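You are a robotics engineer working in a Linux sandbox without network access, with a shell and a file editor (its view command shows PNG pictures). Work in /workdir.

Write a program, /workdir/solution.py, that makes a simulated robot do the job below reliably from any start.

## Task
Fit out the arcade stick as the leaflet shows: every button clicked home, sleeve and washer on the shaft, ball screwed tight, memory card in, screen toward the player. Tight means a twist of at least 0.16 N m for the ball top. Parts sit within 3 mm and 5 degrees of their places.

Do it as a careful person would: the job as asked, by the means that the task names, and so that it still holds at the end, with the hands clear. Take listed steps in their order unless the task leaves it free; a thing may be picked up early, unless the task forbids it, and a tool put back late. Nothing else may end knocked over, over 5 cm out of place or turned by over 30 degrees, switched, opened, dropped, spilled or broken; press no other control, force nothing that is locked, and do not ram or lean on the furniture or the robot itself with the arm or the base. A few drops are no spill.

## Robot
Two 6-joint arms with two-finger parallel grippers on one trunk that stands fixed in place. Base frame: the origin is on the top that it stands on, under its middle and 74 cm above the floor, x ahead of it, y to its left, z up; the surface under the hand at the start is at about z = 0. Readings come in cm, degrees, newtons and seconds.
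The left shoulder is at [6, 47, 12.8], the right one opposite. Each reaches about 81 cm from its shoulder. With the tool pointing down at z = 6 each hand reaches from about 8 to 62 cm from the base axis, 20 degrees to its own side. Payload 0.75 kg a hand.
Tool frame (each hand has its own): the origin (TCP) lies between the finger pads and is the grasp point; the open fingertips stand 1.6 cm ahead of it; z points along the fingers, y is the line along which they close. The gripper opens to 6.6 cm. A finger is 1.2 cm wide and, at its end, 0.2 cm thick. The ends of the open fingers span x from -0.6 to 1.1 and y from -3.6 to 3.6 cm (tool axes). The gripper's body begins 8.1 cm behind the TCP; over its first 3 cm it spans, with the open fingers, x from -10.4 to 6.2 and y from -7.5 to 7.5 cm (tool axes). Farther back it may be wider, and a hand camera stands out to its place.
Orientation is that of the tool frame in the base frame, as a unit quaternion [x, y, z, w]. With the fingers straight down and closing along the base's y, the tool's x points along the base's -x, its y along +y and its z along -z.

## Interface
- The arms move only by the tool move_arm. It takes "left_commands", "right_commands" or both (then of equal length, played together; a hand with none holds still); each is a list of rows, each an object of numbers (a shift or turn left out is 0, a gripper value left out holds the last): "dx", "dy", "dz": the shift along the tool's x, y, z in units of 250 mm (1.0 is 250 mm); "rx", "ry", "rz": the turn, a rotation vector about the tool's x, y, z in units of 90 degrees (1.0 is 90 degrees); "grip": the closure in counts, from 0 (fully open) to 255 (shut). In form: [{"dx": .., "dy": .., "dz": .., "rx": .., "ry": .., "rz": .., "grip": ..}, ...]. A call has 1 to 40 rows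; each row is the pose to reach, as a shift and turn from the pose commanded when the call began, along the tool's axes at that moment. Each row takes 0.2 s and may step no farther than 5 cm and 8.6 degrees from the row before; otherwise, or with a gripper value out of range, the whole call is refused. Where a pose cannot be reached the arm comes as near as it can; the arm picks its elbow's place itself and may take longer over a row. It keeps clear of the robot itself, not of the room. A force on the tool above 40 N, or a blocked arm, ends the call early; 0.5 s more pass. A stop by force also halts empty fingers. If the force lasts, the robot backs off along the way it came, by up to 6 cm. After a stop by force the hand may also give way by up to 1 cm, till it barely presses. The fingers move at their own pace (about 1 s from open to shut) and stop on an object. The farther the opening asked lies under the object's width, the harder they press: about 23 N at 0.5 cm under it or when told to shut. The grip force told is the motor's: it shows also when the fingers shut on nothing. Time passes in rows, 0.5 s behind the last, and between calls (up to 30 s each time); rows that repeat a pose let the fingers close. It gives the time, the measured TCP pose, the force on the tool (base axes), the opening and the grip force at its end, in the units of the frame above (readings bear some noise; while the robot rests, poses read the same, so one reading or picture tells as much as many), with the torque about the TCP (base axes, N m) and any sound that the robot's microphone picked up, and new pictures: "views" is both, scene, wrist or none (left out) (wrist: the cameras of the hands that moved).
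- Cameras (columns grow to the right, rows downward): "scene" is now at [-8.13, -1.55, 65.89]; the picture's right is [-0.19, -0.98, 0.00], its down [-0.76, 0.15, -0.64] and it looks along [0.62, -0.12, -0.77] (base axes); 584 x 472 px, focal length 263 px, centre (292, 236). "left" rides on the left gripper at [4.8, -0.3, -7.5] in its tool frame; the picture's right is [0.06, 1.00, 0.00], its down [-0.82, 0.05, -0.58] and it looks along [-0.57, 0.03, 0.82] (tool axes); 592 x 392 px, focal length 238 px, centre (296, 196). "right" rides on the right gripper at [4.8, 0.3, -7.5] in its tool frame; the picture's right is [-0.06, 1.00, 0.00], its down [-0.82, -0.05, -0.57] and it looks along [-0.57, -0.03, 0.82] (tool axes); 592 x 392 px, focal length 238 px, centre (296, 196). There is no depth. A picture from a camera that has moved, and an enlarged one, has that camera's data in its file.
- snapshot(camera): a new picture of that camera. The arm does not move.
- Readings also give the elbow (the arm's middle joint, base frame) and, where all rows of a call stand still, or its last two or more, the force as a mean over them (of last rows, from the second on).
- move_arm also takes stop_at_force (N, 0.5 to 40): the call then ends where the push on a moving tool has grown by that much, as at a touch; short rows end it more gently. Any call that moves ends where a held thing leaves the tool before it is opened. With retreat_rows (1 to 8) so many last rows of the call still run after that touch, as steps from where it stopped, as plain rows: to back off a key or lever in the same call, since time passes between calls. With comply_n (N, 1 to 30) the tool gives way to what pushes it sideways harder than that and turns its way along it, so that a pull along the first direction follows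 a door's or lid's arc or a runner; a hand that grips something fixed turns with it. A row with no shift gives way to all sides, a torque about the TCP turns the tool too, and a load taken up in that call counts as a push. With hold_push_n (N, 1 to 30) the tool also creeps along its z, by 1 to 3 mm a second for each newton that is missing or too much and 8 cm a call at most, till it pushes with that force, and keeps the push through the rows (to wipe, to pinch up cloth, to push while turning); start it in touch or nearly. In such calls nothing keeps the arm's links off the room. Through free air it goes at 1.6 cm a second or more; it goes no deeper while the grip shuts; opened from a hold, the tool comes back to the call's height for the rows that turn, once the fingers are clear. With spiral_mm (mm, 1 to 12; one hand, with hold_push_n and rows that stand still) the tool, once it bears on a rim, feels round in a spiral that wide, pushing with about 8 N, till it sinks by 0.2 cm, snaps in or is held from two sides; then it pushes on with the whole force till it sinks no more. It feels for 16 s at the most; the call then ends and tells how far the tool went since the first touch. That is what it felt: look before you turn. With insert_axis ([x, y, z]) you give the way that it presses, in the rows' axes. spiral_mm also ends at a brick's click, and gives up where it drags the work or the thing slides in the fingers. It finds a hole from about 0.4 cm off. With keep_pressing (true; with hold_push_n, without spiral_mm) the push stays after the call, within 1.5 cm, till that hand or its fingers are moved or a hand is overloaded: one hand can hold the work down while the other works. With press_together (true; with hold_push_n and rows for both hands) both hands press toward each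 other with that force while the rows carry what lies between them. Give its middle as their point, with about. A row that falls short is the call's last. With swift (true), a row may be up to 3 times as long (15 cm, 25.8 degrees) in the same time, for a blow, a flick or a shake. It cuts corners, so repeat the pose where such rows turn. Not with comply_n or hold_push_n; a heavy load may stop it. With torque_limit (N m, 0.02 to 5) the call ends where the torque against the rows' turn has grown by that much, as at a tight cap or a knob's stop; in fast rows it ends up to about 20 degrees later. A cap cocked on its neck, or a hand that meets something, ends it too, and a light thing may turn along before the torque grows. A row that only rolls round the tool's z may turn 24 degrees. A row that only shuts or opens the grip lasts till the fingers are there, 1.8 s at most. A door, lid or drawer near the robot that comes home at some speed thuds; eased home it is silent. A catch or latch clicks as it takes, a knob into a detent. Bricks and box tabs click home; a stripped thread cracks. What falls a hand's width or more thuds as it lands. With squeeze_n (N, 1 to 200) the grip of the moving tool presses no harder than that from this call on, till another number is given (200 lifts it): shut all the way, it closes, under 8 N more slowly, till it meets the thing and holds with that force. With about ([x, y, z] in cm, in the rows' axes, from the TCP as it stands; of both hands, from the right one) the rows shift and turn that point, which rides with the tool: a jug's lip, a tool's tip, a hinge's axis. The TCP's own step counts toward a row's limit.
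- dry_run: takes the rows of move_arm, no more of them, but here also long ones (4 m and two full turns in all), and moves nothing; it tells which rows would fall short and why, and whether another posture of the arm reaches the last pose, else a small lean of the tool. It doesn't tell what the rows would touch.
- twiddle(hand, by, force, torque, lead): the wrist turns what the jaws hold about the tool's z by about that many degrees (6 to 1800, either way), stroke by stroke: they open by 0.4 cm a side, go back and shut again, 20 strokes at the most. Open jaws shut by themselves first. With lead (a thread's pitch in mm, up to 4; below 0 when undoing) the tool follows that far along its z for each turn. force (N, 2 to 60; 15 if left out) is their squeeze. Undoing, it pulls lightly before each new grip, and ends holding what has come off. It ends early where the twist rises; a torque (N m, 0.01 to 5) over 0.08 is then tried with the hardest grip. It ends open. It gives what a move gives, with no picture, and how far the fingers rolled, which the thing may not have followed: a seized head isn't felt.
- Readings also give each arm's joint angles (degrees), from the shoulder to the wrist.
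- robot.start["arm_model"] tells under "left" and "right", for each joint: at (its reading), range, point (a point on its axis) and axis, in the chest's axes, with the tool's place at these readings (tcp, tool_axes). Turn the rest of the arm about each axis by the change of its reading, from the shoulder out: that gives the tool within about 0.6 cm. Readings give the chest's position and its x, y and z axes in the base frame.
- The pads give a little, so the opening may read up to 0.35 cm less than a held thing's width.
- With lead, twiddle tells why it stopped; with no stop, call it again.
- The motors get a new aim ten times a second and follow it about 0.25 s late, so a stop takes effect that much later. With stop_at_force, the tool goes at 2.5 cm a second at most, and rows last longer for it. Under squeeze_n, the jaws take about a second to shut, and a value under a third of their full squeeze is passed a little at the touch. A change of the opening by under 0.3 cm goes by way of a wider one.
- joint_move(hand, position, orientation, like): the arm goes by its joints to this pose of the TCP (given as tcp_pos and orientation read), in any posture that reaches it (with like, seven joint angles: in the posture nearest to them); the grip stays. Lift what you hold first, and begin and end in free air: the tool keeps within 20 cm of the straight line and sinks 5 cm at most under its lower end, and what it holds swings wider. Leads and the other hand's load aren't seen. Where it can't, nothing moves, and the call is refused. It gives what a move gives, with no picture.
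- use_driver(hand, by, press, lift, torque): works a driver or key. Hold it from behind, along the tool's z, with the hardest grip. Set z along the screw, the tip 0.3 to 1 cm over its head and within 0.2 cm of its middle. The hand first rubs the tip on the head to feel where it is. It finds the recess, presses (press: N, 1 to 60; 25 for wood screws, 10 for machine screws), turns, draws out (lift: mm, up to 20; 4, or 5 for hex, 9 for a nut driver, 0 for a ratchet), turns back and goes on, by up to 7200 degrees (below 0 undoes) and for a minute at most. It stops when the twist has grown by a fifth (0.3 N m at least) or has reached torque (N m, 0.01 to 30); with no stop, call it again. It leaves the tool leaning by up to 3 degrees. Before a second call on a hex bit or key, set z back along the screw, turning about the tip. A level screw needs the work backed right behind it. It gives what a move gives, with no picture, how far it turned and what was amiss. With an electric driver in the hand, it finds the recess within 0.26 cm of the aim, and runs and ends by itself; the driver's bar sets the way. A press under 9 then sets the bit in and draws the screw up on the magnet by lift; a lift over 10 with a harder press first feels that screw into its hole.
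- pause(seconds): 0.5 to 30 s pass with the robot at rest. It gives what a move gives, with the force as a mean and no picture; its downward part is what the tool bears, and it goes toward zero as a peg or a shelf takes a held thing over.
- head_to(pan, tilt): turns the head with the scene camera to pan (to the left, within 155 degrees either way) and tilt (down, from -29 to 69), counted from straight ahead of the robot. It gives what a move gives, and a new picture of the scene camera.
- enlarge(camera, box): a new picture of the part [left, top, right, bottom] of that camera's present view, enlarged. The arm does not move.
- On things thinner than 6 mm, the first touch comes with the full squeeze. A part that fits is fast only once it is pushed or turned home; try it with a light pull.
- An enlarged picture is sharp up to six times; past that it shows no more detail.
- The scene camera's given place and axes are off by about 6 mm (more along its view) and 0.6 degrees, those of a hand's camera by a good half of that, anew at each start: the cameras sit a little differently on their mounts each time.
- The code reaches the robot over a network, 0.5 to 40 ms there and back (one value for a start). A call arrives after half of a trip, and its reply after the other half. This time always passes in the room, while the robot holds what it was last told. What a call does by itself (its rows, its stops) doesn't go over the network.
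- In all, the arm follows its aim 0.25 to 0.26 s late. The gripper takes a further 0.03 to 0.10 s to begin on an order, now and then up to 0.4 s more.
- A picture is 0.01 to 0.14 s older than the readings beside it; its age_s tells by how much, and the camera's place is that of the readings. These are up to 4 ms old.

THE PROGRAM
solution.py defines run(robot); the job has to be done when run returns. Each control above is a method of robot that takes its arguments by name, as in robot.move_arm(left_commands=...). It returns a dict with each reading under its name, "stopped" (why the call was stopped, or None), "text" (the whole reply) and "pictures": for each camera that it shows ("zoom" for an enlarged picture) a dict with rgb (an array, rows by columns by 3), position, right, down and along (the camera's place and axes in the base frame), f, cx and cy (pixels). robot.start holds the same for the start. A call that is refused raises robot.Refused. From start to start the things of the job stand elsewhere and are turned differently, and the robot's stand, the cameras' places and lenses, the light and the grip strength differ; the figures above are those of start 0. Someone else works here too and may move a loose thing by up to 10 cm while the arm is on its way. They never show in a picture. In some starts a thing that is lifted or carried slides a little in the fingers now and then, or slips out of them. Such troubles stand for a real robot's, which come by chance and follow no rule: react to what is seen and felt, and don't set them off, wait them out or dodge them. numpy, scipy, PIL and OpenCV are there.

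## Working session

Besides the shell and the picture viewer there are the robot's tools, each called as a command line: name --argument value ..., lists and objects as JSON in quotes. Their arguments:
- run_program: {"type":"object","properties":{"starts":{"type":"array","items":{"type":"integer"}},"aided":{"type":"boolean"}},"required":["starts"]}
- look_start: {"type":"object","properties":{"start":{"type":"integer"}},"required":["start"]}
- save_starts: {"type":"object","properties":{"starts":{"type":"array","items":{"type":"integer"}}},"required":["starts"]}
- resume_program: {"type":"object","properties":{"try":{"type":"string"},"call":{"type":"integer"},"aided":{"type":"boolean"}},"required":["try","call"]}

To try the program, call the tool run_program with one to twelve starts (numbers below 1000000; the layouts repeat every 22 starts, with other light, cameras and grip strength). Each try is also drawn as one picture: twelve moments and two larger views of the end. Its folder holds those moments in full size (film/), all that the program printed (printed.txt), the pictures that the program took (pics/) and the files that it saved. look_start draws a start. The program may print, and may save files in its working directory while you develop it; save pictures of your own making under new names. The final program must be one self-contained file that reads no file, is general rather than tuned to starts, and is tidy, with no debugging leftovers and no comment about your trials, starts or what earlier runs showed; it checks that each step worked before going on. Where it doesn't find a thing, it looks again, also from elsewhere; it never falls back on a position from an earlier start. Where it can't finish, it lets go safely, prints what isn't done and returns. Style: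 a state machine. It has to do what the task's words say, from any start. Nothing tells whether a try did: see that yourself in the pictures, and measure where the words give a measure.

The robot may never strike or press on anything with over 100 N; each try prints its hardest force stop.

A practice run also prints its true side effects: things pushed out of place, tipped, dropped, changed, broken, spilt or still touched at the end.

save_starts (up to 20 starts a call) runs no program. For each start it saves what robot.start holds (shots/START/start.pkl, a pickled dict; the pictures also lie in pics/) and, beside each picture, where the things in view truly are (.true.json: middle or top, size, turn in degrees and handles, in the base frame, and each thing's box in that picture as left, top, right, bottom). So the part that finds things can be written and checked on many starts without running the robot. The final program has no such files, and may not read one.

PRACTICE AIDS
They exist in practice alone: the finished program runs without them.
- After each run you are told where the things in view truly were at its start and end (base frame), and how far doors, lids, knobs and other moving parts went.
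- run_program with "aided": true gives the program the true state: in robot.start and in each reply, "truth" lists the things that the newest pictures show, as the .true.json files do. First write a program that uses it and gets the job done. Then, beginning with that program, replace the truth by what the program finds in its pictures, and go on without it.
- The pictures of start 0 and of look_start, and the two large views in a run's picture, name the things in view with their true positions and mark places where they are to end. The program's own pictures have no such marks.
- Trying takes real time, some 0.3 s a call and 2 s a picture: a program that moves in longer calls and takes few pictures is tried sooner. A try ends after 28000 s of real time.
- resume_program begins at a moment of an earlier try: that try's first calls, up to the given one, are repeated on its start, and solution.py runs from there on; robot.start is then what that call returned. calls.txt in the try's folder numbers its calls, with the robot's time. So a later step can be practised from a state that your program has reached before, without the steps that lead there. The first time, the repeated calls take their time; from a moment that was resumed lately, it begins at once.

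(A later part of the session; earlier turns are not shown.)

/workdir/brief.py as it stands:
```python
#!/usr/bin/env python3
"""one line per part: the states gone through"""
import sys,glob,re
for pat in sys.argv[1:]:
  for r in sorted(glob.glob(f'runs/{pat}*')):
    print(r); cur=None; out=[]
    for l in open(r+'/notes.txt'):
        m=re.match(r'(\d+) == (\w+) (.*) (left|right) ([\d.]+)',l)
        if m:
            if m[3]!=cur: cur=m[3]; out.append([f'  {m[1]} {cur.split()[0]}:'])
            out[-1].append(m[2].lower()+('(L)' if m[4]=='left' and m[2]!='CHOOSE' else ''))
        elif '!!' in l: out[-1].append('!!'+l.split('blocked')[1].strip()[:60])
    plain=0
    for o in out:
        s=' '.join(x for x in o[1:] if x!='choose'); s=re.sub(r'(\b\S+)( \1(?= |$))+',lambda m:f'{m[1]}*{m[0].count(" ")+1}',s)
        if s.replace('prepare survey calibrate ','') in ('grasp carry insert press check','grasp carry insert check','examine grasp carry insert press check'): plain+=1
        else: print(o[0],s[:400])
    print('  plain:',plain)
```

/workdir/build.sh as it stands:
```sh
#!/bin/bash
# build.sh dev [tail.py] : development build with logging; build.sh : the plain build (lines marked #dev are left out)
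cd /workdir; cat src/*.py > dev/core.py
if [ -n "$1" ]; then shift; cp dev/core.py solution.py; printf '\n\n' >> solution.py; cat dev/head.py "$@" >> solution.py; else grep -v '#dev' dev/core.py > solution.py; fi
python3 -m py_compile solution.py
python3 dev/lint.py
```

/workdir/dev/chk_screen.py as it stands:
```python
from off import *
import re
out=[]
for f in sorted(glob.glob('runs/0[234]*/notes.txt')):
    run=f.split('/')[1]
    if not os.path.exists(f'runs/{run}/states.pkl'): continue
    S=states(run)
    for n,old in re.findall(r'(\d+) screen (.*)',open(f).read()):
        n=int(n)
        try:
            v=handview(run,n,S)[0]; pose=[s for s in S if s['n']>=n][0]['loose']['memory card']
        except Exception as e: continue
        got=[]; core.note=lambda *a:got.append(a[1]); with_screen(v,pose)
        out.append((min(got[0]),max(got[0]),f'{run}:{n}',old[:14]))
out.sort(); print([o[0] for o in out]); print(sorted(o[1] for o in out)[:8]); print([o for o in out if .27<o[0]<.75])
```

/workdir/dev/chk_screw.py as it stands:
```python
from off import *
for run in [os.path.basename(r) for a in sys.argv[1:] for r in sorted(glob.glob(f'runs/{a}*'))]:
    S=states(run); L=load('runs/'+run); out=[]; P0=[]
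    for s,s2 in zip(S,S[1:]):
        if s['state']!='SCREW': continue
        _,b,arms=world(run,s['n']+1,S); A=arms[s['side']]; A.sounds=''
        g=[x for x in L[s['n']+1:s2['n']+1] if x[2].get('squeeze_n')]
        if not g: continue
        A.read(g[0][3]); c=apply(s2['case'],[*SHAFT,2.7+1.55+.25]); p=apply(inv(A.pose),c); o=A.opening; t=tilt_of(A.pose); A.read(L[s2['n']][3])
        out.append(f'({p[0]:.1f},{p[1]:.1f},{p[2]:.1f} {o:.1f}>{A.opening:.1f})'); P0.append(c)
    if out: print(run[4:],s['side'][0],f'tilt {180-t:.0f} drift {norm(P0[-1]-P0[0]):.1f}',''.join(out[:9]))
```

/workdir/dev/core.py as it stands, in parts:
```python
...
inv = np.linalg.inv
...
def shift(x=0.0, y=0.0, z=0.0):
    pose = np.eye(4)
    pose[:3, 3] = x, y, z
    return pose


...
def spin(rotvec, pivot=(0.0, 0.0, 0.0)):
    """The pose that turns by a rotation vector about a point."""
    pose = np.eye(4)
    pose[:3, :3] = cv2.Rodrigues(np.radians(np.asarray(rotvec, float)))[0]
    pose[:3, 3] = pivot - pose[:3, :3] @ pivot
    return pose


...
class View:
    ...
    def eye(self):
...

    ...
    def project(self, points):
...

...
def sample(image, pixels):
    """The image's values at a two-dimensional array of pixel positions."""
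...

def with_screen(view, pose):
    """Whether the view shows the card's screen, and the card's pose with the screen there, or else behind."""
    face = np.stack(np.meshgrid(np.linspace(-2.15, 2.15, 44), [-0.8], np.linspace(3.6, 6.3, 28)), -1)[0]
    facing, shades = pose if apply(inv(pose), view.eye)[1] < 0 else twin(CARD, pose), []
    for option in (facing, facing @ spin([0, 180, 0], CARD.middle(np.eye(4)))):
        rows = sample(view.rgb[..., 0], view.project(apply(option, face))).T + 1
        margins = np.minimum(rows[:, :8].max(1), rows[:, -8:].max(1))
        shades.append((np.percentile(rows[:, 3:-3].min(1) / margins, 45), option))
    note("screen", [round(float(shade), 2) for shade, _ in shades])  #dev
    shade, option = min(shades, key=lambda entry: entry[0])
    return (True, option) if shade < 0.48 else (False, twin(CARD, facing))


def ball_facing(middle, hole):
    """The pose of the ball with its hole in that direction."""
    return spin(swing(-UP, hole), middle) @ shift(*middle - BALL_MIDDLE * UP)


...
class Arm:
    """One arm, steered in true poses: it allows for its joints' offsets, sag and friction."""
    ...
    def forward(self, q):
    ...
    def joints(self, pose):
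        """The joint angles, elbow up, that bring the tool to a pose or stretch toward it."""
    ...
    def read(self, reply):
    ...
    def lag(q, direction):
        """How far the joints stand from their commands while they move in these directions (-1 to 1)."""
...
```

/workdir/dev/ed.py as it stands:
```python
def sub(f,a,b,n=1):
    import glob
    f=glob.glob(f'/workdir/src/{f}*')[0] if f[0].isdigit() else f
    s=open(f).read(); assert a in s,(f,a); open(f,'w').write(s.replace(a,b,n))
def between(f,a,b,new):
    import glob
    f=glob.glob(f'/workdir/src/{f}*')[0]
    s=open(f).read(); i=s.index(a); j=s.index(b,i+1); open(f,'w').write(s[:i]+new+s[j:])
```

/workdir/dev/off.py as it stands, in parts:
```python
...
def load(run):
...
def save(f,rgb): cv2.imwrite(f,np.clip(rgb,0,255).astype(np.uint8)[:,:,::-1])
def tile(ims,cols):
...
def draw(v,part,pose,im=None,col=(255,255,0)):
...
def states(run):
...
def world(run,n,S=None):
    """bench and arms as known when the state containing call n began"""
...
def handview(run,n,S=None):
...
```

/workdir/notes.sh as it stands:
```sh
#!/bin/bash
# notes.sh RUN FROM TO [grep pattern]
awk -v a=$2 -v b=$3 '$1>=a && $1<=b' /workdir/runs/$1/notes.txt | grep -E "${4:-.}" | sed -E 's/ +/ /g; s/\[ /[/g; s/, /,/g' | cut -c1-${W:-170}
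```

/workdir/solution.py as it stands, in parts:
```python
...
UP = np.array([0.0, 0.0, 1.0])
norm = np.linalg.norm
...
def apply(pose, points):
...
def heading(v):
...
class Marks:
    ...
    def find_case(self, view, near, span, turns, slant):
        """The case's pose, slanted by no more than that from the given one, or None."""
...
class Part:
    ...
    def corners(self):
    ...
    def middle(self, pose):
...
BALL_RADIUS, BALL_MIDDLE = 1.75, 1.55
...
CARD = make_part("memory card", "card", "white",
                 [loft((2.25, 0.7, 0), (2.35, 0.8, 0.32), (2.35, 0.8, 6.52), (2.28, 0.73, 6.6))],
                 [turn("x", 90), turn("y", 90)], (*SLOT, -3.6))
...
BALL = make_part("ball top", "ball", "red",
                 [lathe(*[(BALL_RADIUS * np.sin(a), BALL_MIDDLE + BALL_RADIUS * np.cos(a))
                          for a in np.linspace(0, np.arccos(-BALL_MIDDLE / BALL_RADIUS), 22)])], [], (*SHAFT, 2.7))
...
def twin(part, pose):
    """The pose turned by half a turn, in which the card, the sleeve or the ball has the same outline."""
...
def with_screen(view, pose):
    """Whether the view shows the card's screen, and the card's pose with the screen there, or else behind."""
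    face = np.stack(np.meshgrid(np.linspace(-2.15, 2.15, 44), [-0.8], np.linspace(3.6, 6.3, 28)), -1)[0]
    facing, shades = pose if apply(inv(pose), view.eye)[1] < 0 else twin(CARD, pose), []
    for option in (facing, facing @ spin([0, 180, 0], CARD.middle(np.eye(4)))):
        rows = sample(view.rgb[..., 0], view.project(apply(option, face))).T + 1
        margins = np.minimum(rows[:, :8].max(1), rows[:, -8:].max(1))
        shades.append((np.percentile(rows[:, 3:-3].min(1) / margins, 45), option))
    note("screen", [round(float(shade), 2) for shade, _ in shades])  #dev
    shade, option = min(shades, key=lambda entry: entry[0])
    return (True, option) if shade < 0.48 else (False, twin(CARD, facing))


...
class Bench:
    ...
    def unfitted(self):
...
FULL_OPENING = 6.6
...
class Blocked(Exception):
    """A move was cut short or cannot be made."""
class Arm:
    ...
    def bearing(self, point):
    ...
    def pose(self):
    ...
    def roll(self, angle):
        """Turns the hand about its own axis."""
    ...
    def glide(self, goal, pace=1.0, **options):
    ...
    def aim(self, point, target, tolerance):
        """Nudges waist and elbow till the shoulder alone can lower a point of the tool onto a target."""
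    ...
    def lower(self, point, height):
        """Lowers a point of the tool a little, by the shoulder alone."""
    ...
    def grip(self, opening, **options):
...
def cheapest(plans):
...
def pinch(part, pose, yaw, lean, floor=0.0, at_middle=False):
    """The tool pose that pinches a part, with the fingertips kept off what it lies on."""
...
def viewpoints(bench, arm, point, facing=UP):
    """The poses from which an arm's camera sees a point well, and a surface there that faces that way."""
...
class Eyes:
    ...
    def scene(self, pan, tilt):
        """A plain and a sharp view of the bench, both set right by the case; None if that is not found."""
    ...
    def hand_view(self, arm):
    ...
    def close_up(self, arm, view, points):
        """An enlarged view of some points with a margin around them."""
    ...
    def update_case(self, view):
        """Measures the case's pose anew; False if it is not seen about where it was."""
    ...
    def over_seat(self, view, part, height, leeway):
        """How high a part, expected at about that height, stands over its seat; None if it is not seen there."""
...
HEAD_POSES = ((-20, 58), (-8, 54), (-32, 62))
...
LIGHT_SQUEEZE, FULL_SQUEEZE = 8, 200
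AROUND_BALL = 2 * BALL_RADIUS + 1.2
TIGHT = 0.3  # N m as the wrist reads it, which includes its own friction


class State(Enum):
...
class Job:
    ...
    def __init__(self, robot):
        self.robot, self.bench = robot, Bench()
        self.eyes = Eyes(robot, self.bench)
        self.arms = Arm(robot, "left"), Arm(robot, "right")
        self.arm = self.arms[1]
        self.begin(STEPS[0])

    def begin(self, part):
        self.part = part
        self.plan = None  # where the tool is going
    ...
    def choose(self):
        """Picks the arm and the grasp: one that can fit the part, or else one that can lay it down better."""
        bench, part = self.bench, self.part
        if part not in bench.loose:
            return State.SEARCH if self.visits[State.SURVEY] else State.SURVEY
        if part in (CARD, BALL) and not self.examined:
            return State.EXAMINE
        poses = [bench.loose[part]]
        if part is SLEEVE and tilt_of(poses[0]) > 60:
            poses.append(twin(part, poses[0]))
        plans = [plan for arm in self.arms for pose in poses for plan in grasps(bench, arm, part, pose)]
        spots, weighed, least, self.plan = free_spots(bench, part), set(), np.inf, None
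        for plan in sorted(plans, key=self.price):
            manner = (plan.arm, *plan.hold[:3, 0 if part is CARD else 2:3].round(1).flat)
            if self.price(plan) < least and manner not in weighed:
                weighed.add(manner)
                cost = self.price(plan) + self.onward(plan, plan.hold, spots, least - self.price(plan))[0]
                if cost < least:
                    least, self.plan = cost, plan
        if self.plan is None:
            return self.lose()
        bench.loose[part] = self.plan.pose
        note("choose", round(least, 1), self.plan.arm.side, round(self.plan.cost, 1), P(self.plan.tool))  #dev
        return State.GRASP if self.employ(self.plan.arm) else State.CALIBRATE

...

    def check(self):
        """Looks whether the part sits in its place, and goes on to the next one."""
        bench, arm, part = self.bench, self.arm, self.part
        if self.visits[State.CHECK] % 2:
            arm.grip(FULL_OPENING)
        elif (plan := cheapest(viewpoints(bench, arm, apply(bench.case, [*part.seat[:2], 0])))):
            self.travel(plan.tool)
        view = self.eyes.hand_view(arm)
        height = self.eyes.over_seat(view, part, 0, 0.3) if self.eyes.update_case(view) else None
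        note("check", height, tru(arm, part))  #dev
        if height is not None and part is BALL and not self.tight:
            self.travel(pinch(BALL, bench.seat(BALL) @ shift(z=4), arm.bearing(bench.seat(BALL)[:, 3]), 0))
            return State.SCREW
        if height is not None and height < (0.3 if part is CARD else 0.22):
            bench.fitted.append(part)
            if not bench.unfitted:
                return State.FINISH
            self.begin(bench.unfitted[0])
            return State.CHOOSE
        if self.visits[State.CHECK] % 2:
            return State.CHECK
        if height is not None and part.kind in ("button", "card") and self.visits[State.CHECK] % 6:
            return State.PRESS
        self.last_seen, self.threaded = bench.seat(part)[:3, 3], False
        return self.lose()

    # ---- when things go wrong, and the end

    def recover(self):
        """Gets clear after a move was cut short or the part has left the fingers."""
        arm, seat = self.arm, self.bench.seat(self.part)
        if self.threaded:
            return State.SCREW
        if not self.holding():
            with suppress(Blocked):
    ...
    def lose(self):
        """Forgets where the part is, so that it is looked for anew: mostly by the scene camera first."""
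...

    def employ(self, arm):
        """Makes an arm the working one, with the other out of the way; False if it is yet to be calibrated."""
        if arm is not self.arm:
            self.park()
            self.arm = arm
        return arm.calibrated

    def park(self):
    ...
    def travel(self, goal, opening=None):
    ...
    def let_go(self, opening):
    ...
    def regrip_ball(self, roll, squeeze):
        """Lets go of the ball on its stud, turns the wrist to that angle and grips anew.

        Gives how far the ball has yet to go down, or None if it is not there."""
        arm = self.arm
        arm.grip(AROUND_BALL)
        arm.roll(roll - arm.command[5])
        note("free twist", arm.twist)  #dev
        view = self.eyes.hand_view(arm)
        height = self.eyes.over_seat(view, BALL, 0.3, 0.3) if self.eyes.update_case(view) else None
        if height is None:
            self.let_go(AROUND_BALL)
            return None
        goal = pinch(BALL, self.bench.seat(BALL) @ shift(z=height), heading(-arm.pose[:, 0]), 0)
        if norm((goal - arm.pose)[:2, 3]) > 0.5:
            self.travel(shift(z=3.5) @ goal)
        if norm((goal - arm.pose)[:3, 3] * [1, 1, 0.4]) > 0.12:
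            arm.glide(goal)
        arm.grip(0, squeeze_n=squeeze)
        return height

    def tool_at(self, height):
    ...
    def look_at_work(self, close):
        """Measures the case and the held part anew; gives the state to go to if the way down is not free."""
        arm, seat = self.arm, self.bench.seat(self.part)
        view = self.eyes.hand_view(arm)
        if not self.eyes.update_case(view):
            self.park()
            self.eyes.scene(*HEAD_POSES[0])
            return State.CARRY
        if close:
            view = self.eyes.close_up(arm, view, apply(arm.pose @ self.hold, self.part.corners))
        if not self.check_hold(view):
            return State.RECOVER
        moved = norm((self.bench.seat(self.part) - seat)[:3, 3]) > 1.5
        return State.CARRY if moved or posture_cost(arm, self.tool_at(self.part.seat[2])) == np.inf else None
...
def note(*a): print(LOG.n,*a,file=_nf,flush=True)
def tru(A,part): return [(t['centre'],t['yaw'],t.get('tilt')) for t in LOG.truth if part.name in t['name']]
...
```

```bash
cd /workdir && cat > dev/chk_lag.py <<'EOF'
from off import *
ALLD={}
for run in [os.path.basename(r) for a in sys.argv[1:] for r in sorted(glob.glob(f'runs/{a}*'))]:
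    S=states(run); L=load('runs/'+run); D={'left':[],'right':[]}
    for s,s2 in zip(S,S[1:]):
        if s2['n']==s['n'] or s['state'] in('PREPARE',): continue
        arms={}
        for side,d in s['arms'].items(): a=arms[side]=Arm.__new__(Arm); a.side=side; a.__dict__.update(d); a.sounds=''
        for k,(n,name,kw,r) in enumerate(L[s['n']+1:s2['n']+1]):
            if name=='joint_move' or r.get('stopped'): break
            if name!='move_arm': continue
            side='left' if 'left_commands' in kw else 'right'; A=arms[side]; rows=kw[side+'_commands']; w=rows[-1]
            T=A.forward(A.command)@shift(w['dx']*25,w['dy']*25,w['dz']*25)@spin(np.array([w['rx'],w['ry'],w['rz']])*90)
            cmd=A.joints(T); q0=A.q; w=rows[max(-2,-len(rows))]
            pre=A.joints(A.forward(A.command)@shift(w['dx']*25,w['dy']*25,w['dz']*25)@spin(np.array([w['rx'],w['ry'],w['rz']])*90))
            A.read(r); A.command=cmd
            if len(rows)>4 and s['state'] in ('GRASP','CARRY','EXAMINE','CALIBRATE'): D[side].append(np.r_[A.q-cmd-Arm.lag(A.q,0),np.sign(pre-cmd),A.q,n])
    for side,d in D.items():
        if len(d)>3:
            d=np.array(d); ALLD[run,side]=d; f=lambda j,s:np.median(d[d[:,6+j]==s,j]) if (d[:,6+j]==s).any() else np.nan
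            print(run[4:],side[0],len(d),*[np.array([f(j,1),f(j,-1)]) for j in (0,1,2,4)],'sd',1.48*np.median(abs(d-np.median(d,0)),0)[:3])
pickle.dump(ALLD,open('/tmp/lag.pkl','wb'))
EOF
./py dev/chk_lag.py 041 033_start[47]
```

```text
start53 r 103 [0.1  0.03] [-0.03  0.05] [-0.14 -0.07] [0.08 0.07] sd [0.12 0.22 0.26]
start66 l 13 [-0.07 -0.02] [ 0.04 -0.06] [ 0.08 -0.19] [ 0.12 -0.02] sd [0.08 0.16 0.2 ]
start66 r 88 [0.01 0.02] [0.06 0.  ] [-0.02 -0.09] [ 0.11 -0.02] sd [0.07 0.18 0.2 ]
start67 l 9 [ 0.05 -0.01] [ 0.11 -0.13] [-0.04 -0.05] [0.13 0.16] sd [0.08 0.12 0.13]
start67 r 83 [-0.   -0.02] [-0.01 -0.14] [0.07 0.03] [ 0.03 -0.  ] sd [0.08 0.2  0.15]
start68 r 58 [0.1 0.1] [ 0.01 -0.03] [-0.03 -0.08] [-0.02 -0.1 ] sd [0.12 0.12 0.14]
start69 l 9 [0.08 0.02] [-0.05  0.11] [0.14 0.15] [-0.   -0.18] sd [0.08 0.19 0.22]
start69 r 88 [ 0.06 -0.02] [-0.12 -0.17] [0.09 0.13] [ 0.07 -0.05] sd [0.11 0.2  0.16]
start70 l 10 [-0.05 -0.02] [-0.08 -0.07] [-0.11  0.11] [0.06 0.12] sd [0.05 0.32 0.4 ]
start70 r 71 [ 0.01 -0.06] [0.02 0.01] [-0.04 -0.07] [0.12 0.05] sd [0.06 0.2  0.2 ]
start71 r 89 [0.11 0.03] [-0.09  0.03] [0.09 0.15] [-0.07 -0.04] sd [0.14 0.21 0.24]
start72 r 88 [0.1  0.06] [-0.02  0.08] [-0.06  0.02] [ 0.04 -0.  ] sd [0.09 0.19 0.13]
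start74 l 10 [ 0.19 -0.04] [ 0.19 -0.21] [ 0.08 -0.11] [ 0.01 -0.16] sd [0.12 0.2  0.19]
start74 r 79 [-0.01 -0.01] [-0.06 -0.04] [0.04 0.04] [ 0.1  -0.08] sd [0.1  0.17 0.19]
start75 r 109 [-0.02 -0.05] [-0.    0.08] [-0.08  0.05] [ 0.03 -0.04] sd [0.09 0.17 0.23]
start76 l 16 [ 0.03 -0.05] [-0.02  0.19] [ 0.06 -0.13] [0.09 0.03] sd [0.07 0.2  0.21]
start76 r 64 [-0.03 -0.01] [0.05 0.06] [-0.05  0.  ] [ 0.05 -0.05] sd [0.07 0.18 0.14]
start95 l 24 [ 0.05 -0.01] [-0.08  0.17] [ 0.11 -0.05] [ 0.1  -0.16] sd [0.07 0.26 0.12]
start95 r 123 [ 0.01 -0.  ] [-0.06  0.05] [ 0.01 -0.01] [0.07 0.01] sd [0.08 0.17 0.16]
start44 l 10 [-0.01  0.08] [-0.01 -0.21] [0.09 0.06] [ 0.09 -0.  ] sd [0.08 0.13 0.13]
start44 r 87 [ 0.01 -0.01] [-0.04 -0.11] [0.12 0.1 ] [-0.02 -0.04] sd [0.06 0.14 0.17]
start45 l 9 [-0.03 -0.02] [ 0.1 -0.1] [-0.09 -0.08] [0.18 0.07] sd [0.04 0.12 0.06]
start45 r 81 [-0.03  0.  ] [ 0.03 -0.07] [-0.06 -0.09] [0.18 0.04] sd [0.1  0.17 0.16]
start46 r 77 [0.05 0.07] [-0.13 -0.06] [0.08 0.01] [0.07 0.02] sd [0.07 0.21 0.16]
start47 l 9 [-0.04  0.  ] [-0.02  0.05] [0.14 0.02] [ 0.03 -0.06] sd [0.06 0.1  0.25]
start47 r 87 [-0.01 -0.02] [0.03 0.04] [-0.07  0.01] [ 0.03 -0.02] sd [0.07 0.1  0.16]
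start48 l 10 [ 0.06 -0.02] [-0.11 -0.03] [ 0.11 -0.1 ] [0.01 0.01] sd [0.06 0.1  0.18]
start48 r 77 [0.06 0.04] [-0.08 -0.03] [0.01 0.02] [0.08 0.02] sd [0.07 0.11 0.13]
start49 r 71 [-0.   -0.02] [-0.04  0.15] [0.01 0.03] [ 0.05 -0.04] sd [0.11 0.23 0.17]
start73 l 22 [ 0.04 -0.  ] [0.   0.12] [-0.08 -0.19] [ 0.22 -0.13] sd [0.08 0.15 0.25]
start73 r 65 [-0.01  0.03] [-0.09  0.02] [0.05 0.03] [ 0.12 -0.03] sd [0.08 0.12 0.11]
```

```bash
cd /workdir && cat > /tmp/t2.py <<'EOF'
from off import *
run=sys.argv[1]; a,b_=int(sys.argv[2]),int(sys.argv[3]); S=states(run)
s,b,arms=world(run,a); A=arms[s['side']]; A.sounds=''
for n,name,kw,r in load('runs/'+run)[s['n']+1:b_]:
    if name!='move_arm': continue
    rows=kw[A.side+'_commands']; w=rows[-1]
    A.command=A.joints(A.forward(A.command)@shift(w['dx']*25,w['dy']*25,w['dz']*25)@spin(np.array([w['rx'],w['ry'],w['rz']])*90)); q0=A.q; A.read(r)
    print(n,len(rows),'lag',(A.q-A.command)[:5],'dq',(A.q-q0)[:5],A.force)
EOF
./py /tmp/t2.py 041_start95 398 443; cat > /tmp/t3.py <<'EOF'
from off import *
D=pickle.load(open('/tmp/lag.pkl','rb')); d=np.vstack(list(D.values()))
for lo in range(-20,70,10):
    m=(d[:,13]>=lo)&(d[:,13]<lo+10)
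    print(lo,m.sum(),*[np.percentile(d[m,j],[10,50,90]) for j in (1,2,4)])
EOF
./py /tmp/t3.py
```

```text
398 15 lag [-0.16  1.18 -0.32  0.17  0.5 ] dq [-21.03  20.3  -53.61   0.42  33.12] [-1.8  6.3 -2.5]
400 6 lag [ 0.    1.76  0.44 -0.08 -0.03] dq [ 0.25  0.71  4.05 -0.22 -3.97] [ 2.5 -6.   0.6]
403 1 lag [ 0.02  1.67  0.64 -0.01 -0.01] dq [ 0.02  0.03 -0.16  0.   -0.03] [-1.4  4.4 -1.3]
404 9 lag [ 0.04  1.57 -0.15 -0.04  0.44] dq [ 0.04  0.84 -0.45 -0.02  0.42] [-2.2  6.2 -8.4]
405 5 lag [ 0.02  1.83  0.48  0.03 -0.72] dq [-0.03 -1.86  3.42  0.1  -2.78] [ 2.7 -7.8 -2. ]
406 37 lag [ 0.03  1.19  0.59 -0.06  0.24] dq [ 0.02  0.95 -1.73 -0.09  1.18] [-1.3  3.3  0.7]
407 4 lag [-0.01  1.28  0.39  0.02  0.09] dq [-0.04 -0.51  0.88  0.08 -0.61] [-0.1  0.2 -1.3]
408 4 lag [ 0.02  1.64  0.79  0.03 -0.99] dq [ 0.02 -0.63  1.09  0.01 -0.79] [ 2.7 -6.3 -2.2]
409 38 lag [ 0.09  1.11  0.87 -0.14 -0.04] dq [ 0.08  1.06 -1.76 -0.17  1.17] [ 1.7 -3.3  5.1]
410 4 lag [ 0.05  1.36  0.39 -0.06 -0.06] dq [-0.05 -0.36  0.67  0.08 -0.54] [ 0.6 -3.1  1.1]
411 5 lag [-0.    1.62  0.85  0.03 -1.03] dq [-0.05 -0.73  1.3   0.09 -0.81] [  5.4 -11.4  -0.5]
412 38 lag [0.01 1.22 0.52 0.02 0.36] dq [ 0.02  1.2  -2.16 -0.01  1.61] [ 0.3 -0.9  6.3]
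413 4 lag [-0.    1.21  0.65  0.02 -0.08] dq [-0.01 -0.62  1.11  0.   -0.82] [-1.6  1.3 -0.7]
414 19 lag [-0.04  1.11  0.93 -0.12 -0.44] dq [-0.06 -0.81  1.54 -0.11 -1.08] [-0.7  2.9 -6.4]
416 2 lag [-0.    1.5   0.5   0.    0.05] dq [-0.   -0.12  0.19  0.02  0.03] [ 0.3 -1.8  0.5]
417 11 lag [ 0.02  1.71  0.44 -0.08 -0.  ] dq [ 0.02  0.2  -0.06 -0.08 -0.05] [ 2.1 -4.8  0.9]
419 3 lag [ 0.01  1.12  1.39  0.   -0.36] dq [ 0.17 -0.82  1.56 -0.04 -0.64] [-1.5  3.6 -2.2]
420 2 lag [ 0.05  1.66  0.7   0.01 -0.18] dq [ 0.05  0.05  0.39  0.03 -0.19] [ 1.6 -3.8  0.3]
421 9 lag [ 0.09  1.41  0.8   0.13 -0.51] dq [ 0.09 -0.05  0.5   0.14 -0.53] [ 2.9 -5.5  2. ]
422 14 lag [-0.2   1.38  0.76 -0.25 -0.26] dq [-0.29 -0.03 -0.04 -0.38  0.25] [ 0.1 -3.4  0.5]
423 2 lag [0.02 1.72 0.11 0.05 0.18] dq [ 0.02  0.1  -0.19  0.07  0.17] [ 2.  -4.6  0.7]
424 14 lag [-0.01  1.64  0.57  0.06 -0.17] dq [-0.03 -0.08  0.45  0.   -0.36] [ 1.4 -5.2  1.8]
426 3 lag [ 0.03  1.45  0.88 -0.02 -0.07] dq [ 0.04 -1.03  0.95  0.12 -0.25] [-1.7  3.  -1.7]
427 2 lag [ 0.01  1.54  0.41 -0.02 -0.03] dq [ 0.01 -0.06  0.11 -0.   -0.05] [ 0.7 -2.1  0. ]
428 9 lag [ 0.08  1.46  0.44 -0.02 -0.15] dq [ 0.08  0.02  0.14 -0.   -0.16] [ 1.3 -4.3  0.1]
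429 14 lag [-0.14  1.51  0.32 -0.17  0.01] dq [-0.22  0.05 -0.12 -0.16  0.16] [-0.6 -0.7  0.5]
430 2 lag [ 0.07  1.53  0.39 -0.02 -0.01] dq [ 0.07 -0.07  0.08 -0.01 -0.03] [-1.3  2.4 -0.8]
431 14 lag [ 0.06  1.63  0.48  0.07 -0.05] dq [-0.01  0.09  0.1   0.09 -0.04] [ 1.9 -4.7  1. ]
433 2 lag [ 0.02  1.4   0.71  0.17 -0.38] dq [ 0.02 -0.2   0.41  0.19 -0.39] [0.1 0.4 0.6]
434 14 lag [-0.05  1.41  0.84 -0.12 -0.31] dq [-0.07  0.    0.13 -0.29  0.07] [ 1.1 -3.   4.9]
435 2 lag [ 0.    1.57  0.52 -0.02 -0.18] dq [ 0.   -0.02  0.21 -0.   -0.19] [ 1.7 -2.5 -0.2]
436 14 lag [-0.03  1.54  0.77 -0.03 -0.08] dq [-0.04 -0.04  0.25 -0.01  0.09] [-0.7  0.8 -1.5]
438 3 lag [ 0.05  1.91  0.89 -0.09 -0.34] dq [ 0.11 -0.26  0.75  0.12 -0.81] [ 2.6 -6.7  0.7]
439 2 lag [-0.01  1.61  0.29 -0.01  0.01] dq [-0.01  0.02 -0.02  0.   -0.  ] [ 0.8 -2.6  0.1]
440 14 lag [-0.01  1.57  0.55 -0.03 -0.99] dq [ 0.   -0.04  0.26 -0.02 -1.  ] [ 3.7 -8.5  0.6]
441 2 lag [-0.01  1.57  0.8   0.06 -0.38] dq [-0.01 -0.02  0.5   0.07 -0.4 ] [ 1.5 -5.9  0.9]
442 14 lag [ 0.05  1.44  0.96 -0.03 -0.35] dq [ 0.05 -0.13  0.16 -0.08  0.03] [-0.6  2.7 -2.1]
-20 143 [-0.4  -0.18  0.04] [-0.17 -0.01  0.17] [-0.23 -0.03  0.19]
-10 178 [-0.25 -0.05  0.12] [-0.21  0.    0.17] [-0.22  0.    0.22]
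0 346 [-0.18 -0.01  0.21] [-0.23 -0.02  0.25] [-0.21  0.02  0.25]
10 296 [-0.15  0.01  0.2 ] [-0.23 -0.    0.23] [-0.18 -0.    0.22]
20 223 [-0.23  0.01  0.19] [-0.21  0.03  0.34] [-0.22  0.01  0.21]
30 181 [-0.22 -0.03  0.21] [-0.24  0.06  0.38] [-0.28 -0.05  0.2 ]
40 255 [-0.27  0.01  0.3 ] [-0.46  0.01  0.45] [-0.22  0.07  0.38]
50 39 [-0.22  0.08  0.34] [-0.48 -0.02  0.36] [-0.13  0.18  0.47]Traceback (most recent call last):
  File "/tmp/t3.py", line 5, in <module>
    print(lo,m.sum(),*[np.percentile(d[m,j],[10,50,90]) for j in (1,2,4)])
                       ~~~~~~~~~~~~~^^^^^^^^^^^^^^^^^^^
    return _quantile_unchecked(
        a, q, axis, out, overwrite_input, method, keepdims, weights)
    return _ureduce(a,
                    func=_quantile_ureduce_func,
    ...<5 lines>...
                    overwrite_input=overwrite_input,
                    method=method)
    r = func(a, **kwargs)
    result = _quantile(arr,
                       quantiles=q,
    ...<2 lines>...
                       out=out,
                       weights=wgt)
    slices_having_nans = np.isnan(arr[-1, ...])
                                  ~~~^^^^^^^^^
IndexError: index -1 is out of bounds for axis 0 with size 0
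```

```bash
cd /workdir && cat > /tmp/e.py <<'EOF'
from ed import *
sub('30','''        margins = np.minimum(rows[:, :8].max(1), rows[:, -8:].max(1))
''','''        margins = (rows[:, :8].max(1) + rows[:, -8:].max(1)) / 2
''')
sub('30','shade < 0.48','shade < 0.55')
sub('70','''        goal = pinch(BALL, self.bench.seat(BALL) @ shift(z=height), heading(-arm.pose[:, 0]), 0)
        if norm((goal - arm.pose)[:2, 3]) > 0.5:
            self.travel(shift(z=3.5) @ goal)
        if norm((goal - arm.pose)[:3, 3] * [1, 1, 0.4]) > 0.12:
            arm.glide(goal)
        arm.grip(0, squeeze_n=squeeze)
        return height
''','''        goal = pinch(BALL, self.bench.seat(BALL) @ shift(z=height + 0.2), heading(-arm.pose[:, 0]), 0)
        if norm((goal - arm.pose)[:2, 3]) > 0.5:
            self.travel(shift(z=3.5) @ goal)
        for _ in range(3):
            if norm((goal - arm.pose)[:3, 3] * [1, 1, 0.55]) > 0.18:
                arm.glide(shift(z=0.6) @ goal)
                arm.aim(np.zeros(3), goal[:3, 3], 0.06)
                arm.lower(np.zeros(3), goal[2, 3])
        arm.grip(ON_BALL[squeeze], squeeze_n=squeeze)
        return height
''')
sub('70','''AROUND_BALL = 2 * BALL_RADIUS + 1.2
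''','''AROUND_BALL = 2 * BALL_RADIUS + 1.2
ON_BALL = {LIGHT_SQUEEZE: 3.05, FULL_SQUEEZE: 2.4}  # openings that give these forces but cannot squeeze the ball out
''')
sub('70','''        arm = self.arm
        arm.grip(AROUND_BALL)
        arm.roll(roll''','''        arm = self.arm
        if arm.opening < ON_BALL[LIGHT_SQUEEZE] + 0.07:  # the ball is off the pads and may be in the fingers' way
            self.let_go(AROUND_BALL)
        arm.grip(AROUND_BALL)
        arm.roll(roll''')
between('70','''    def check(self):''','''    # ---- when things go wrong''','''    def check(self):
        """Looks whether the part sits in its place, from a second side if need be, and goes on to the next one."""
        bench, arm, part, first_look = self.bench, self.arm, self.part, self.visits[State.CHECK] % 2
        if first_look:
            arm.grip(FULL_OPENING)
        elif (plan := cheapest(viewpoints(bench, arm, apply(bench.case, [*part.seat[:2], 0])))):
            self.travel(plan.tool)
        view = self.eyes.hand_view(arm)
        if not self.eyes.update_case(view):
            return State.CHECK if first_look else self.find_case(State.CHECK)
        height = self.eyes.over_seat(view, part, 0, 0.3)
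        note("check", height, tru(arm, part))  #dev
        if height is not None and part is BALL and not self.tight:
            self.threaded = True
            self.travel(pinch(BALL, bench.seat(BALL) @ shift(z=4), arm.bearing(bench.seat(BALL)[:, 3]), 0))
            return State.SCREW
        if height is not None and part is CARD and not self.screen_in_front():
            bench.loose[part] = twin(part, bench.seat(part) @ shift(z=height))
            return State.CHOOSE
        if height is not None and height < (0.3 if part is CARD else 0.22):
            bench.fitted.append(part)
            if not bench.unfitted:
                return State.FINISH
            self.begin(bench.unfitted[0])
            return State.CHOOSE
        if first_look:
            return State.CHECK
        if height is not None and part.kind in ("button", "card") and self.visits[State.CHECK] % 6:
            return State.PRESS
        self.last_seen, self.threaded = bench.seat(part)[:3, 3], False
        return self.lose()

''')
sub('70','''        if not self.eyes.update_case(view):
            self.park()
            self.eyes.scene(*HEAD_POSES[0])
            return State.CARRY
''','''        if not self.eyes.update_case(view):
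            return self.find_case(State.CARRY)
''')
sub('70','''    def employ(self, arm):''','''    def find_case(self, then):
        """Has the scene camera look for the case, and gives the state to go on with."""
        self.park()
        any(self.eyes.scene(*head_pose) for head_pose in HEAD_POSES)
        return then

    def screen_in_front(self):
        """Looks at a face of the card in its slot: whether the screen is on the player's side."""
        seat = self.bench.seat(CARD)
        plan = cheapest(plan for side in (-seat[:3, 1], seat[:3, 1])
                        for plan in viewpoints(self.bench, self.arm, apply(seat, 5 * UP), side))
        if plan is None:
            raise Blocked("no view of the card")
        self.travel(plan.tool)
        view = self.eyes.hand_view(self.arm)
        if not self.eyes.update_case(view):
            raise Blocked("the case is not where it was")
        seat = self.bench.seat(CARD)
        view = self.eyes.close_up(self.arm, view, apply(seat, CARD.corners[CARD.corners[:, 2] > 6]))
        return with_screen(view, seat)[1][:3, 1] @ seat[:3, 1] > 0

    def employ(self, arm):''')
sub('70','''        if part in (CARD, BALL) and not self.examined:
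            return State.EXAMINE
''','''        if part in (CARD, BALL) and not self.examined:
            return State.EXAMINE
        if part is BALL and norm((part.middle(bench.loose[part]) - bench.seat(part)[:3, 3])[:2]) < 1.8:
            del bench.loose[part]  # so near the shaft it can only be on the stud
            return State.CHECK
''')
EOF
./py /tmp/e.py; ./build.sh dev; ./py dev/chk_screen.py | cut -c200-; grep -n "def check(self)" -A3 solution.py | head; grep -n "when things go wrong" solution.py; cat resume.py
```

```text
15, 0.16, 0.16, 0.16, 0.16, 0.18, 0.18, 0.19, 0.19, 0.21, 0.21, 0.21, 0.21, 0.22, 0.22, 0.25, 0.25, 0.26, 0.32, 0.35, 0.53, 0.67, 0.68, 0.68, 0.73, 0.73, 0.76, 0.78, 0.78, 0.8, 0.8, 0.8, 0.8, 0.8, 0.8, 0.81, 0.81, 0.81, 0.83, 0.83, 0.83, 0.83, 0.83, 0.84, 0.85, 0.87, 0.87, 0.87, 0.87, 0.89, 0.89, 0.89, 0.9, 0.9, 0.9, 0.91, 0.91, 0.91, 0.93, 0.93, 0.94, 1.0]

31_start7:732', '-1.0 0.63'), (0.68, 0.71, '031_start7:782', '-1.0 0.63'), (0.73, 0.79, '031_start7:856', '1.0 0.75'), (0.73, 0.85, '033_start28:309', '[0.77, 0.71]')]
1776:    def check(self):
1777-        """Looks whether the part sits in its place, from a second side if need be, and goes on to the next one."""
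1778-        bench, arm, part, first_look = self.bench, self.arm, self.part, self.visits[State.CHECK] % 2
1779-        if first_look:
1808:    # ---- when things go wrong, and the end
#!/usr/bin/env python3
"""resume.py RUN CALL [tail.py]: builds a development solution.py that goes on from the last state begun at or before that call"""
import sys,pickle,base64,subprocess
run,n=sys.argv[1],int(sys.argv[2]); S=[]
with open(f'runs/{run}/states.pkl','rb') as f:
    try:
        while True: S.append(pickle.load(f))
    except EOFError: pass
s=[x for x in S if x['n']<=n][-1]; s=[x for x in S if x['n']==s['n'] and x['part']==s['part']][0]; print('call',s['n'],s['state'],s['part'])
open('/tmp/resume_tail.py','w').write(f'''
SAVED=pickle.loads(__import__('base64').b64decode({base64.b64encode(pickle.dumps(s))!r}))
def restore(robot):
    s=SAVED; N={{p.name:p for p in STEPS}}
    def init(a,robot,side): a.robot,a.side,a.sounds=robot,side,''; a.__dict__.update(s['arms'][side]); a.read(robot.start)
    Arm.__init__=init; j=Job(robot); b=j.bench
    b.case,b.leaflet,b.holder=s['case'],s['leaflet'],s['holder']; b.loose={{N[k]:T for k,T in s['loose'].items()}}; b.fitted=[N[k] for k in s['fitted']]; b.cover(*[N[s['part']]]*(s['state'] in('PRESS','CHECK')))
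    j.part,j.hold,j.arm=N[s['part']],s['hold'],j.arms[s['side']=='right']; j.__dict__.update(s.get('job',{{}}))
    if s.get('plan'): j.plan=Plan(0,j.arm,*s['plan'])
    return j
def go(j):
    j.prepare=lambda:State[SAVED['state']]; j.run()
def run(robot):
    robot=Log(robot); robot.start=robot.pause(seconds=0.5); go(restore(robot))
''')
subprocess.run(['./build.sh','dev','/tmp/resume_tail.py',*sys.argv[3:]])
```

```bash
cd /workdir && cat > /tmp/t.py <<'EOF'
from off import *
ims=[]
for a in ['031_start5:726','031_start5:748','041_start69:335','031_start7:732','031_start7:782','032_start22:328']:
    run,n=a.split(':'); n=int(n); S=states(run); v=handview(run,n,S)[0]; pose=[s for s in S if s['n']>=n][0]['loose']['memory card']; with_screen(v,pose)
    ims.append(cv2.resize(draw(v,CARD,pose),None,fx=.65,fy=.65))
save('/tmp/m1.png',tile(ims,3))
EOF
rm -f /tmp/m?.png; ./py /tmp/t.py
```

```text
screen [0.7, 0.35]
screen [0.25, 0.82]
screen [0.53, 0.92]
screen [0.68, 0.71]
screen [0.68, 0.71]
screen [0.21, 0.46]
```

View /tmp/m1.png

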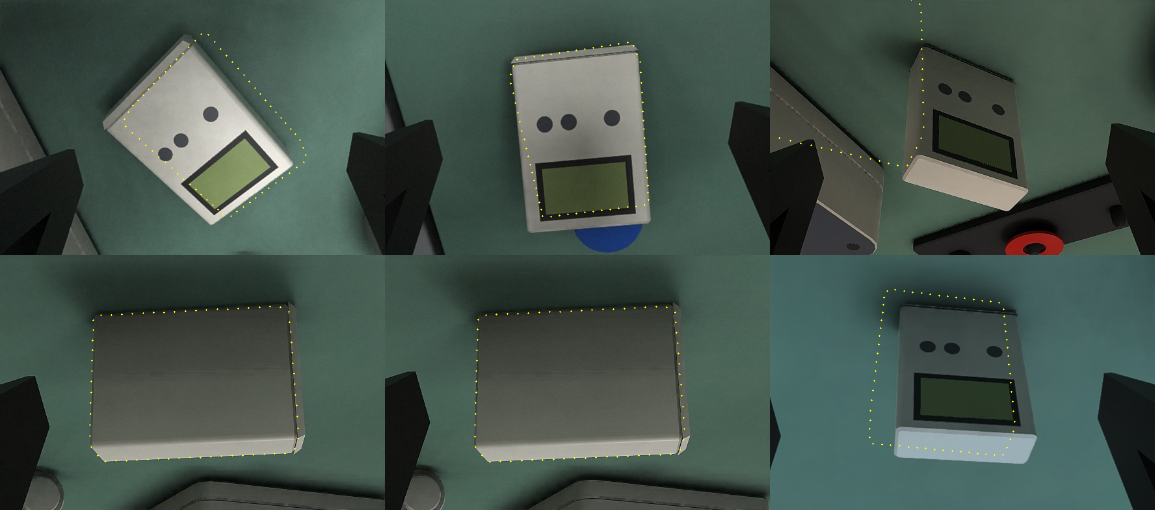

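```bash
cd /workdir && cat > /tmp/e.py <<'EOF'
from ed import *
between('30','''def with_screen(view, pose):''','''def ball_facing''','''def shows_screen(view, pose):
    """Whether the card, in that pose, has a dark frame between light margins where its screen should be."""
    face = np.stack(np.meshgrid(np.linspace(-2.15, 2.15, 44), [-0.8], np.linspace(3.6, 6.3, 28)), -1)[0]
    rows = sample(view.rgb[..., 0], view.project(apply(pose, face))).T + 1
    margins = (rows[:, :8].max(1) + rows[:, -8:].max(1)) / 2
    note("screen", round(float(np.percentile(rows[:, 3:-3].min(1) / margins, 45)), 2))  #dev
    return np.percentile(rows[:, 3:-3].min(1) / margins, 45) < 0.47


def with_screen(view, pose, seated=False):
    """Whether the view shows the card's screen, and the card's pose with the screen there, or else behind."""
    facing = pose if apply(inv(pose), view.eye)[1] < 0 else twin(CARD, pose)
    for option in [facing] if seated else [facing, facing @ spin([0, 180, 0], CARD.middle(np.eye(4)))]:
        if shows_screen(view, option):
            return True, option
    return False, twin(CARD, facing)


''')
sub('70','with_screen(view, seat)[1]','with_screen(view, seat, seated=True)[1]')
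EOF
./py /tmp/e.py; ./resume.py 041_start72 326
```

```text
call 326 CHECK memory card
```

resume_program --try "041_start72" --call 326 --aided true

```text
start 72: the program ran to its end; ended at 797 s after 220 calls; force stops 0; side effects: none; picture: runs/042_start72/film.png
truly, at the start (base frame, cm): arcade stick case middle [31.9, -17.3, 4.5], turned -89.0 degrees; shaft sleeve middle [19.3, -18.5, 1.3], turned -38.0 degrees; dust washer middle [39.8, 1.6, 1.9], turned -86.0 degrees; memory card middle [44.9, -24.5, 3.3], turned 83.0 degrees; large red button middle [40.6, -39.2, 1.5], turned 123.0 degrees; large yellow button middle [46.3, -36.2, 1.5], turned -175.0 degrees; large green button middle [13.7, -25.6, 1.5], turned -136.0 degrees; large blue button middle [18.5, -48.3, 1.5], turned -72.0 degrees; large white button middle [42.9, -50.6, 1.5], turned 9.0 degrees; large purple button middle [52.1, -42.4, 1.5], turned 37.0 degrees; small orange button middle [22.9, -35.3, 1.5], turned -94.0 degrees; small pink button middle [34.3, -44.2, 1.5], turned -144.0 degrees; ball top middle [27.4, 10.1, 1.6], turned -127.0 degrees; leaflet middle [64.2, 48.0, 13.3], turned -90.0 degrees; new fan middle [28.3, 30.5, 2.8], turned -90.0 degrees; red scrap tray middle [41.3, 29.0, 1.3], turned -90.0 degrees
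truly, at the end (base frame, cm): arcade stick case middle [31.9, -17.3, 4.5], turned -89.0 degrees; shaft sleeve middle [30.6, -8.5, 6.6], turned -32.0 degrees; dust washer middle [30.5, -8.4, 5.4], turned -134.0 degrees; memory card middle [38.1, -15.0, 5.0], turned -89.0 degrees; large red button middle [27.3, -18.2, 4.6], turned 164.0 degrees; large yellow button middle [28.7, -21.9, 4.6], turned -156.0 degrees; large green button middle [28.7, -25.7, 4.6], turned -146.0 degrees; large blue button middle [31.3, -18.8, 4.6], turned -31.0 degrees; large white button middle [32.7, -22.6, 4.6], turned 72.0 degrees; large purple button middle [32.7, -26.4, 4.6], turned -1.0 degrees; small orange button middle [38.2, -24.0, 4.6], turned -116.0 degrees; small pink button middle [38.3, -27.8, 4.6], turned -116.0 degrees; ball top middle [30.6, -8.5, 9.7], turned -52.0 degrees; new fan middle [28.3, 30.5, 2.8], turned -90.0 degrees; fan holder middle [28.3, 30.5, 0.9], turned -90.0 degrees; memory module middle [25.0, -67.5, 2.4], turned 0.0 degrees
The arcade stick is fitted out.
```

```bash
cd /workdir && ./brief.py 042; W=130 ./notes.sh 042_start72 0 60 "screen|locate|held|gripped"; ./py dev/chk_screw.py 042; W=200 ./notes.sh 042_start72 0 300 "stroke|twists"; ./resume.py 041_start95 415
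```

```text
runs/042_start72
  1 memory: prepare check grasp carry insert press check
  101 ball: examine grasp put_down examine grasp carry insert thread screw*7 tighten check finish
  plain: 2
6 screen 0.93
8 locate True 0 0.8 [37.98 -15.16 1.9 -0.35 -0.07] [([38.1,-15.0,5.0],91.0,0)]
10 locate False 0 0.72 [37.98 -15.18 1.84 -0.35 -0.07] [([38.1,-15.0,5.0],91.0,0)]
13 gripped [0. -0.07 -0.16 -0.56 0.4 ] 1.48 1.66 hold [0.34 0.05 5.93 -0.47 0.21]
15 held [0.15 -0.03 6.05 0.22 0.25] 0.69 1.48
18 held [0.22 0. 6.06 0.03 1.25] 0.84 1.48
21 held [0.2 -0. 6.07 -0.02 1.16] 0.77 1.48
44 screen 0.15
46 locate True 0 0.77 [19.15 -18.55 0. -0. -0. ] [([19.3,-18.5,1.3],-38.0,0)]
48 locate False 0 0.81 [19.17 -18.59 0. -0. -0. ] [([19.3,-18.5,1.3],-38.0,0)]
51 gripped [-0.02 -0.04 -0.06 -0.49 0.24] 1.27 1.42 hold [0.2 0.06 2.64 -0.44 -0.32]
53 held [0.11 0.01 2.69 -0.41 -1.29] 0.89 1.27
55 held [0.16 0.01 2.56 -0.53 -2.48] 0.88 1.27
58 held [0.18 0. 2.55 -0.24 -1.94] 0.66 1.27
start72 r tilt 1 drift 0.0 (0.1,0.0,0.9 3.5>3.4)(-0.0,0.0,0.9 3.4>3.4)(0.1,0.1,0.8 3.4>3.4)(0.1,0.0,0.7 3.4>3.4)(-0.0,0.1,0.7 3.6>3.4)(-0.0,0.0,0.7 3.4>3.4)(0.0,0.0,0.6 3.4>3.4)
160 first stroke [-0.06 -0.01 3.38 0.3 -0.25] [2.6 2.2 7.3] [([30.6,-8.5,10.2],-146.0,0)]
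169 stroke 0.014240763885417191 [2.1 2.1 1.1] [([30.6,-8.5,10.2],-83.0,0)]
174 stroke 0.054900373032481124 [2.6 0.7 -0.2] [([30.6,-8.5,10.1],-21.0,0)]
182 stroke 0.05311709091781855 [0.4 0.4 -0.4] [([30.6,-8.5,10.0],40.0,0)]
187 stroke 0.034202031231407796 [2.9 2.4 0.8] [([30.6,-8.5,9.9],101.0,0)]
192 stroke 0.0023369250596649177 [2. 1.6 0.8] [([30.6,-8.5,9.8],163.0,0)]
197 stroke 0.07333789931510276 [2.5 2.3 -0.6] [([30.6,-8.5,9.7],-135.0,0)]
202 stroke 0.17002469365373094 [2.6 1.6 0.6] [([30.6,-8.5,9.7],-44.0,0)]
214 twists [0.29 0.32 0.32 0.41] [([30.6,-8.5,9.7],-52.0,0)]
call 415 SCREW ball top
```

resume_program --try "041_start95" --call 415 --aided true

```text
start 95: the program ran to its end; ended at 732 s after 68 calls; force stops 0; side effects: none; picture: runs/043_start95/film.png
truly, at the start (base frame, cm): arcade stick case middle [27.9, -13.1, 4.5], turned -91.0 degrees; shaft sleeve middle [37.6, 7.8, 1.3], turned 62.0 degrees; dust washer middle [22.1, 10.2, 1.9], turned -95.0 degrees; memory card middle [5.6, -8.4, 3.3], turned -109.0 degrees; large red button middle [18.3, -37.8, 1.5], turned 8.0 degrees; large yellow button middle [30.6, -31.8, 1.5], turned 65.0 degrees; large green button middle [44.0, -32.6, 1.5], turned -86.0 degrees; large blue button middle [42.3, -26.1, 1.5], turned -7.0 degrees; large white button middle [44.2, -18.2, 1.5], turned 87.0 degrees; large purple button middle [38.4, -34.6, 1.5], turned -1.0 degrees; small orange button middle [44.3, -13.1, 1.5], turned 111.0 degrees; small pink button middle [27.7, -43.5, 1.5], turned 45.0 degrees; ball top middle [36.9, 13.8, 1.6], turned 13.0 degrees; peg holder middle [22.1, 10.2, 1.2], turned -95.0 degrees; leaflet middle [58.7, -11.0, 13.3], turned -92.0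 degrees; memory module middle [20.0, -62.5, 2.4], turned 0.0 degrees
truly, at the end (base frame, cm): arcade stick case middle [27.8, -12.8, 4.5], turned -91.0 degrees; shaft sleeve middle [26.6, -4.0, 6.6], turned -21.0 degrees; dust washer middle [26.6, -3.9, 5.4], turned -98.0 degrees; memory card middle [34.0, -10.7, 5.0], turned -91.0 degrees; large red button middle [23.2, -13.6, 4.6], turned 9.0 degrees; large yellow button middle [24.4, -17.4, 4.6], turned 41.0 degrees; large green button middle [24.4, -21.2, 4.6], turned -102.0 degrees; large blue button middle [27.2, -14.3, 4.6], turned 19.0 degrees; large white button middle [28.4, -18.1, 4.6], turned 93.0 degrees; large purple button middle [28.4, -21.9, 4.6], turned 23.0 degrees; small orange button middle [33.9, -19.7, 4.6], turned 101.0 degrees; small pink button middle [33.8, -23.5, 4.6], turned 78.0 degrees; ball top middle [26.7, -4.0, 9.7], turned -3.0 degrees; new fan middle [23.3, 35.5, 2.8], turned -90.0 degrees; red scrap tray middle [36.3, 34.0, 1.3], turned -90.0 degrees; fan holder middle [23.3, 35.5, 0.9], turned -90.0 degrees
The arcade stick is fitted out.
```

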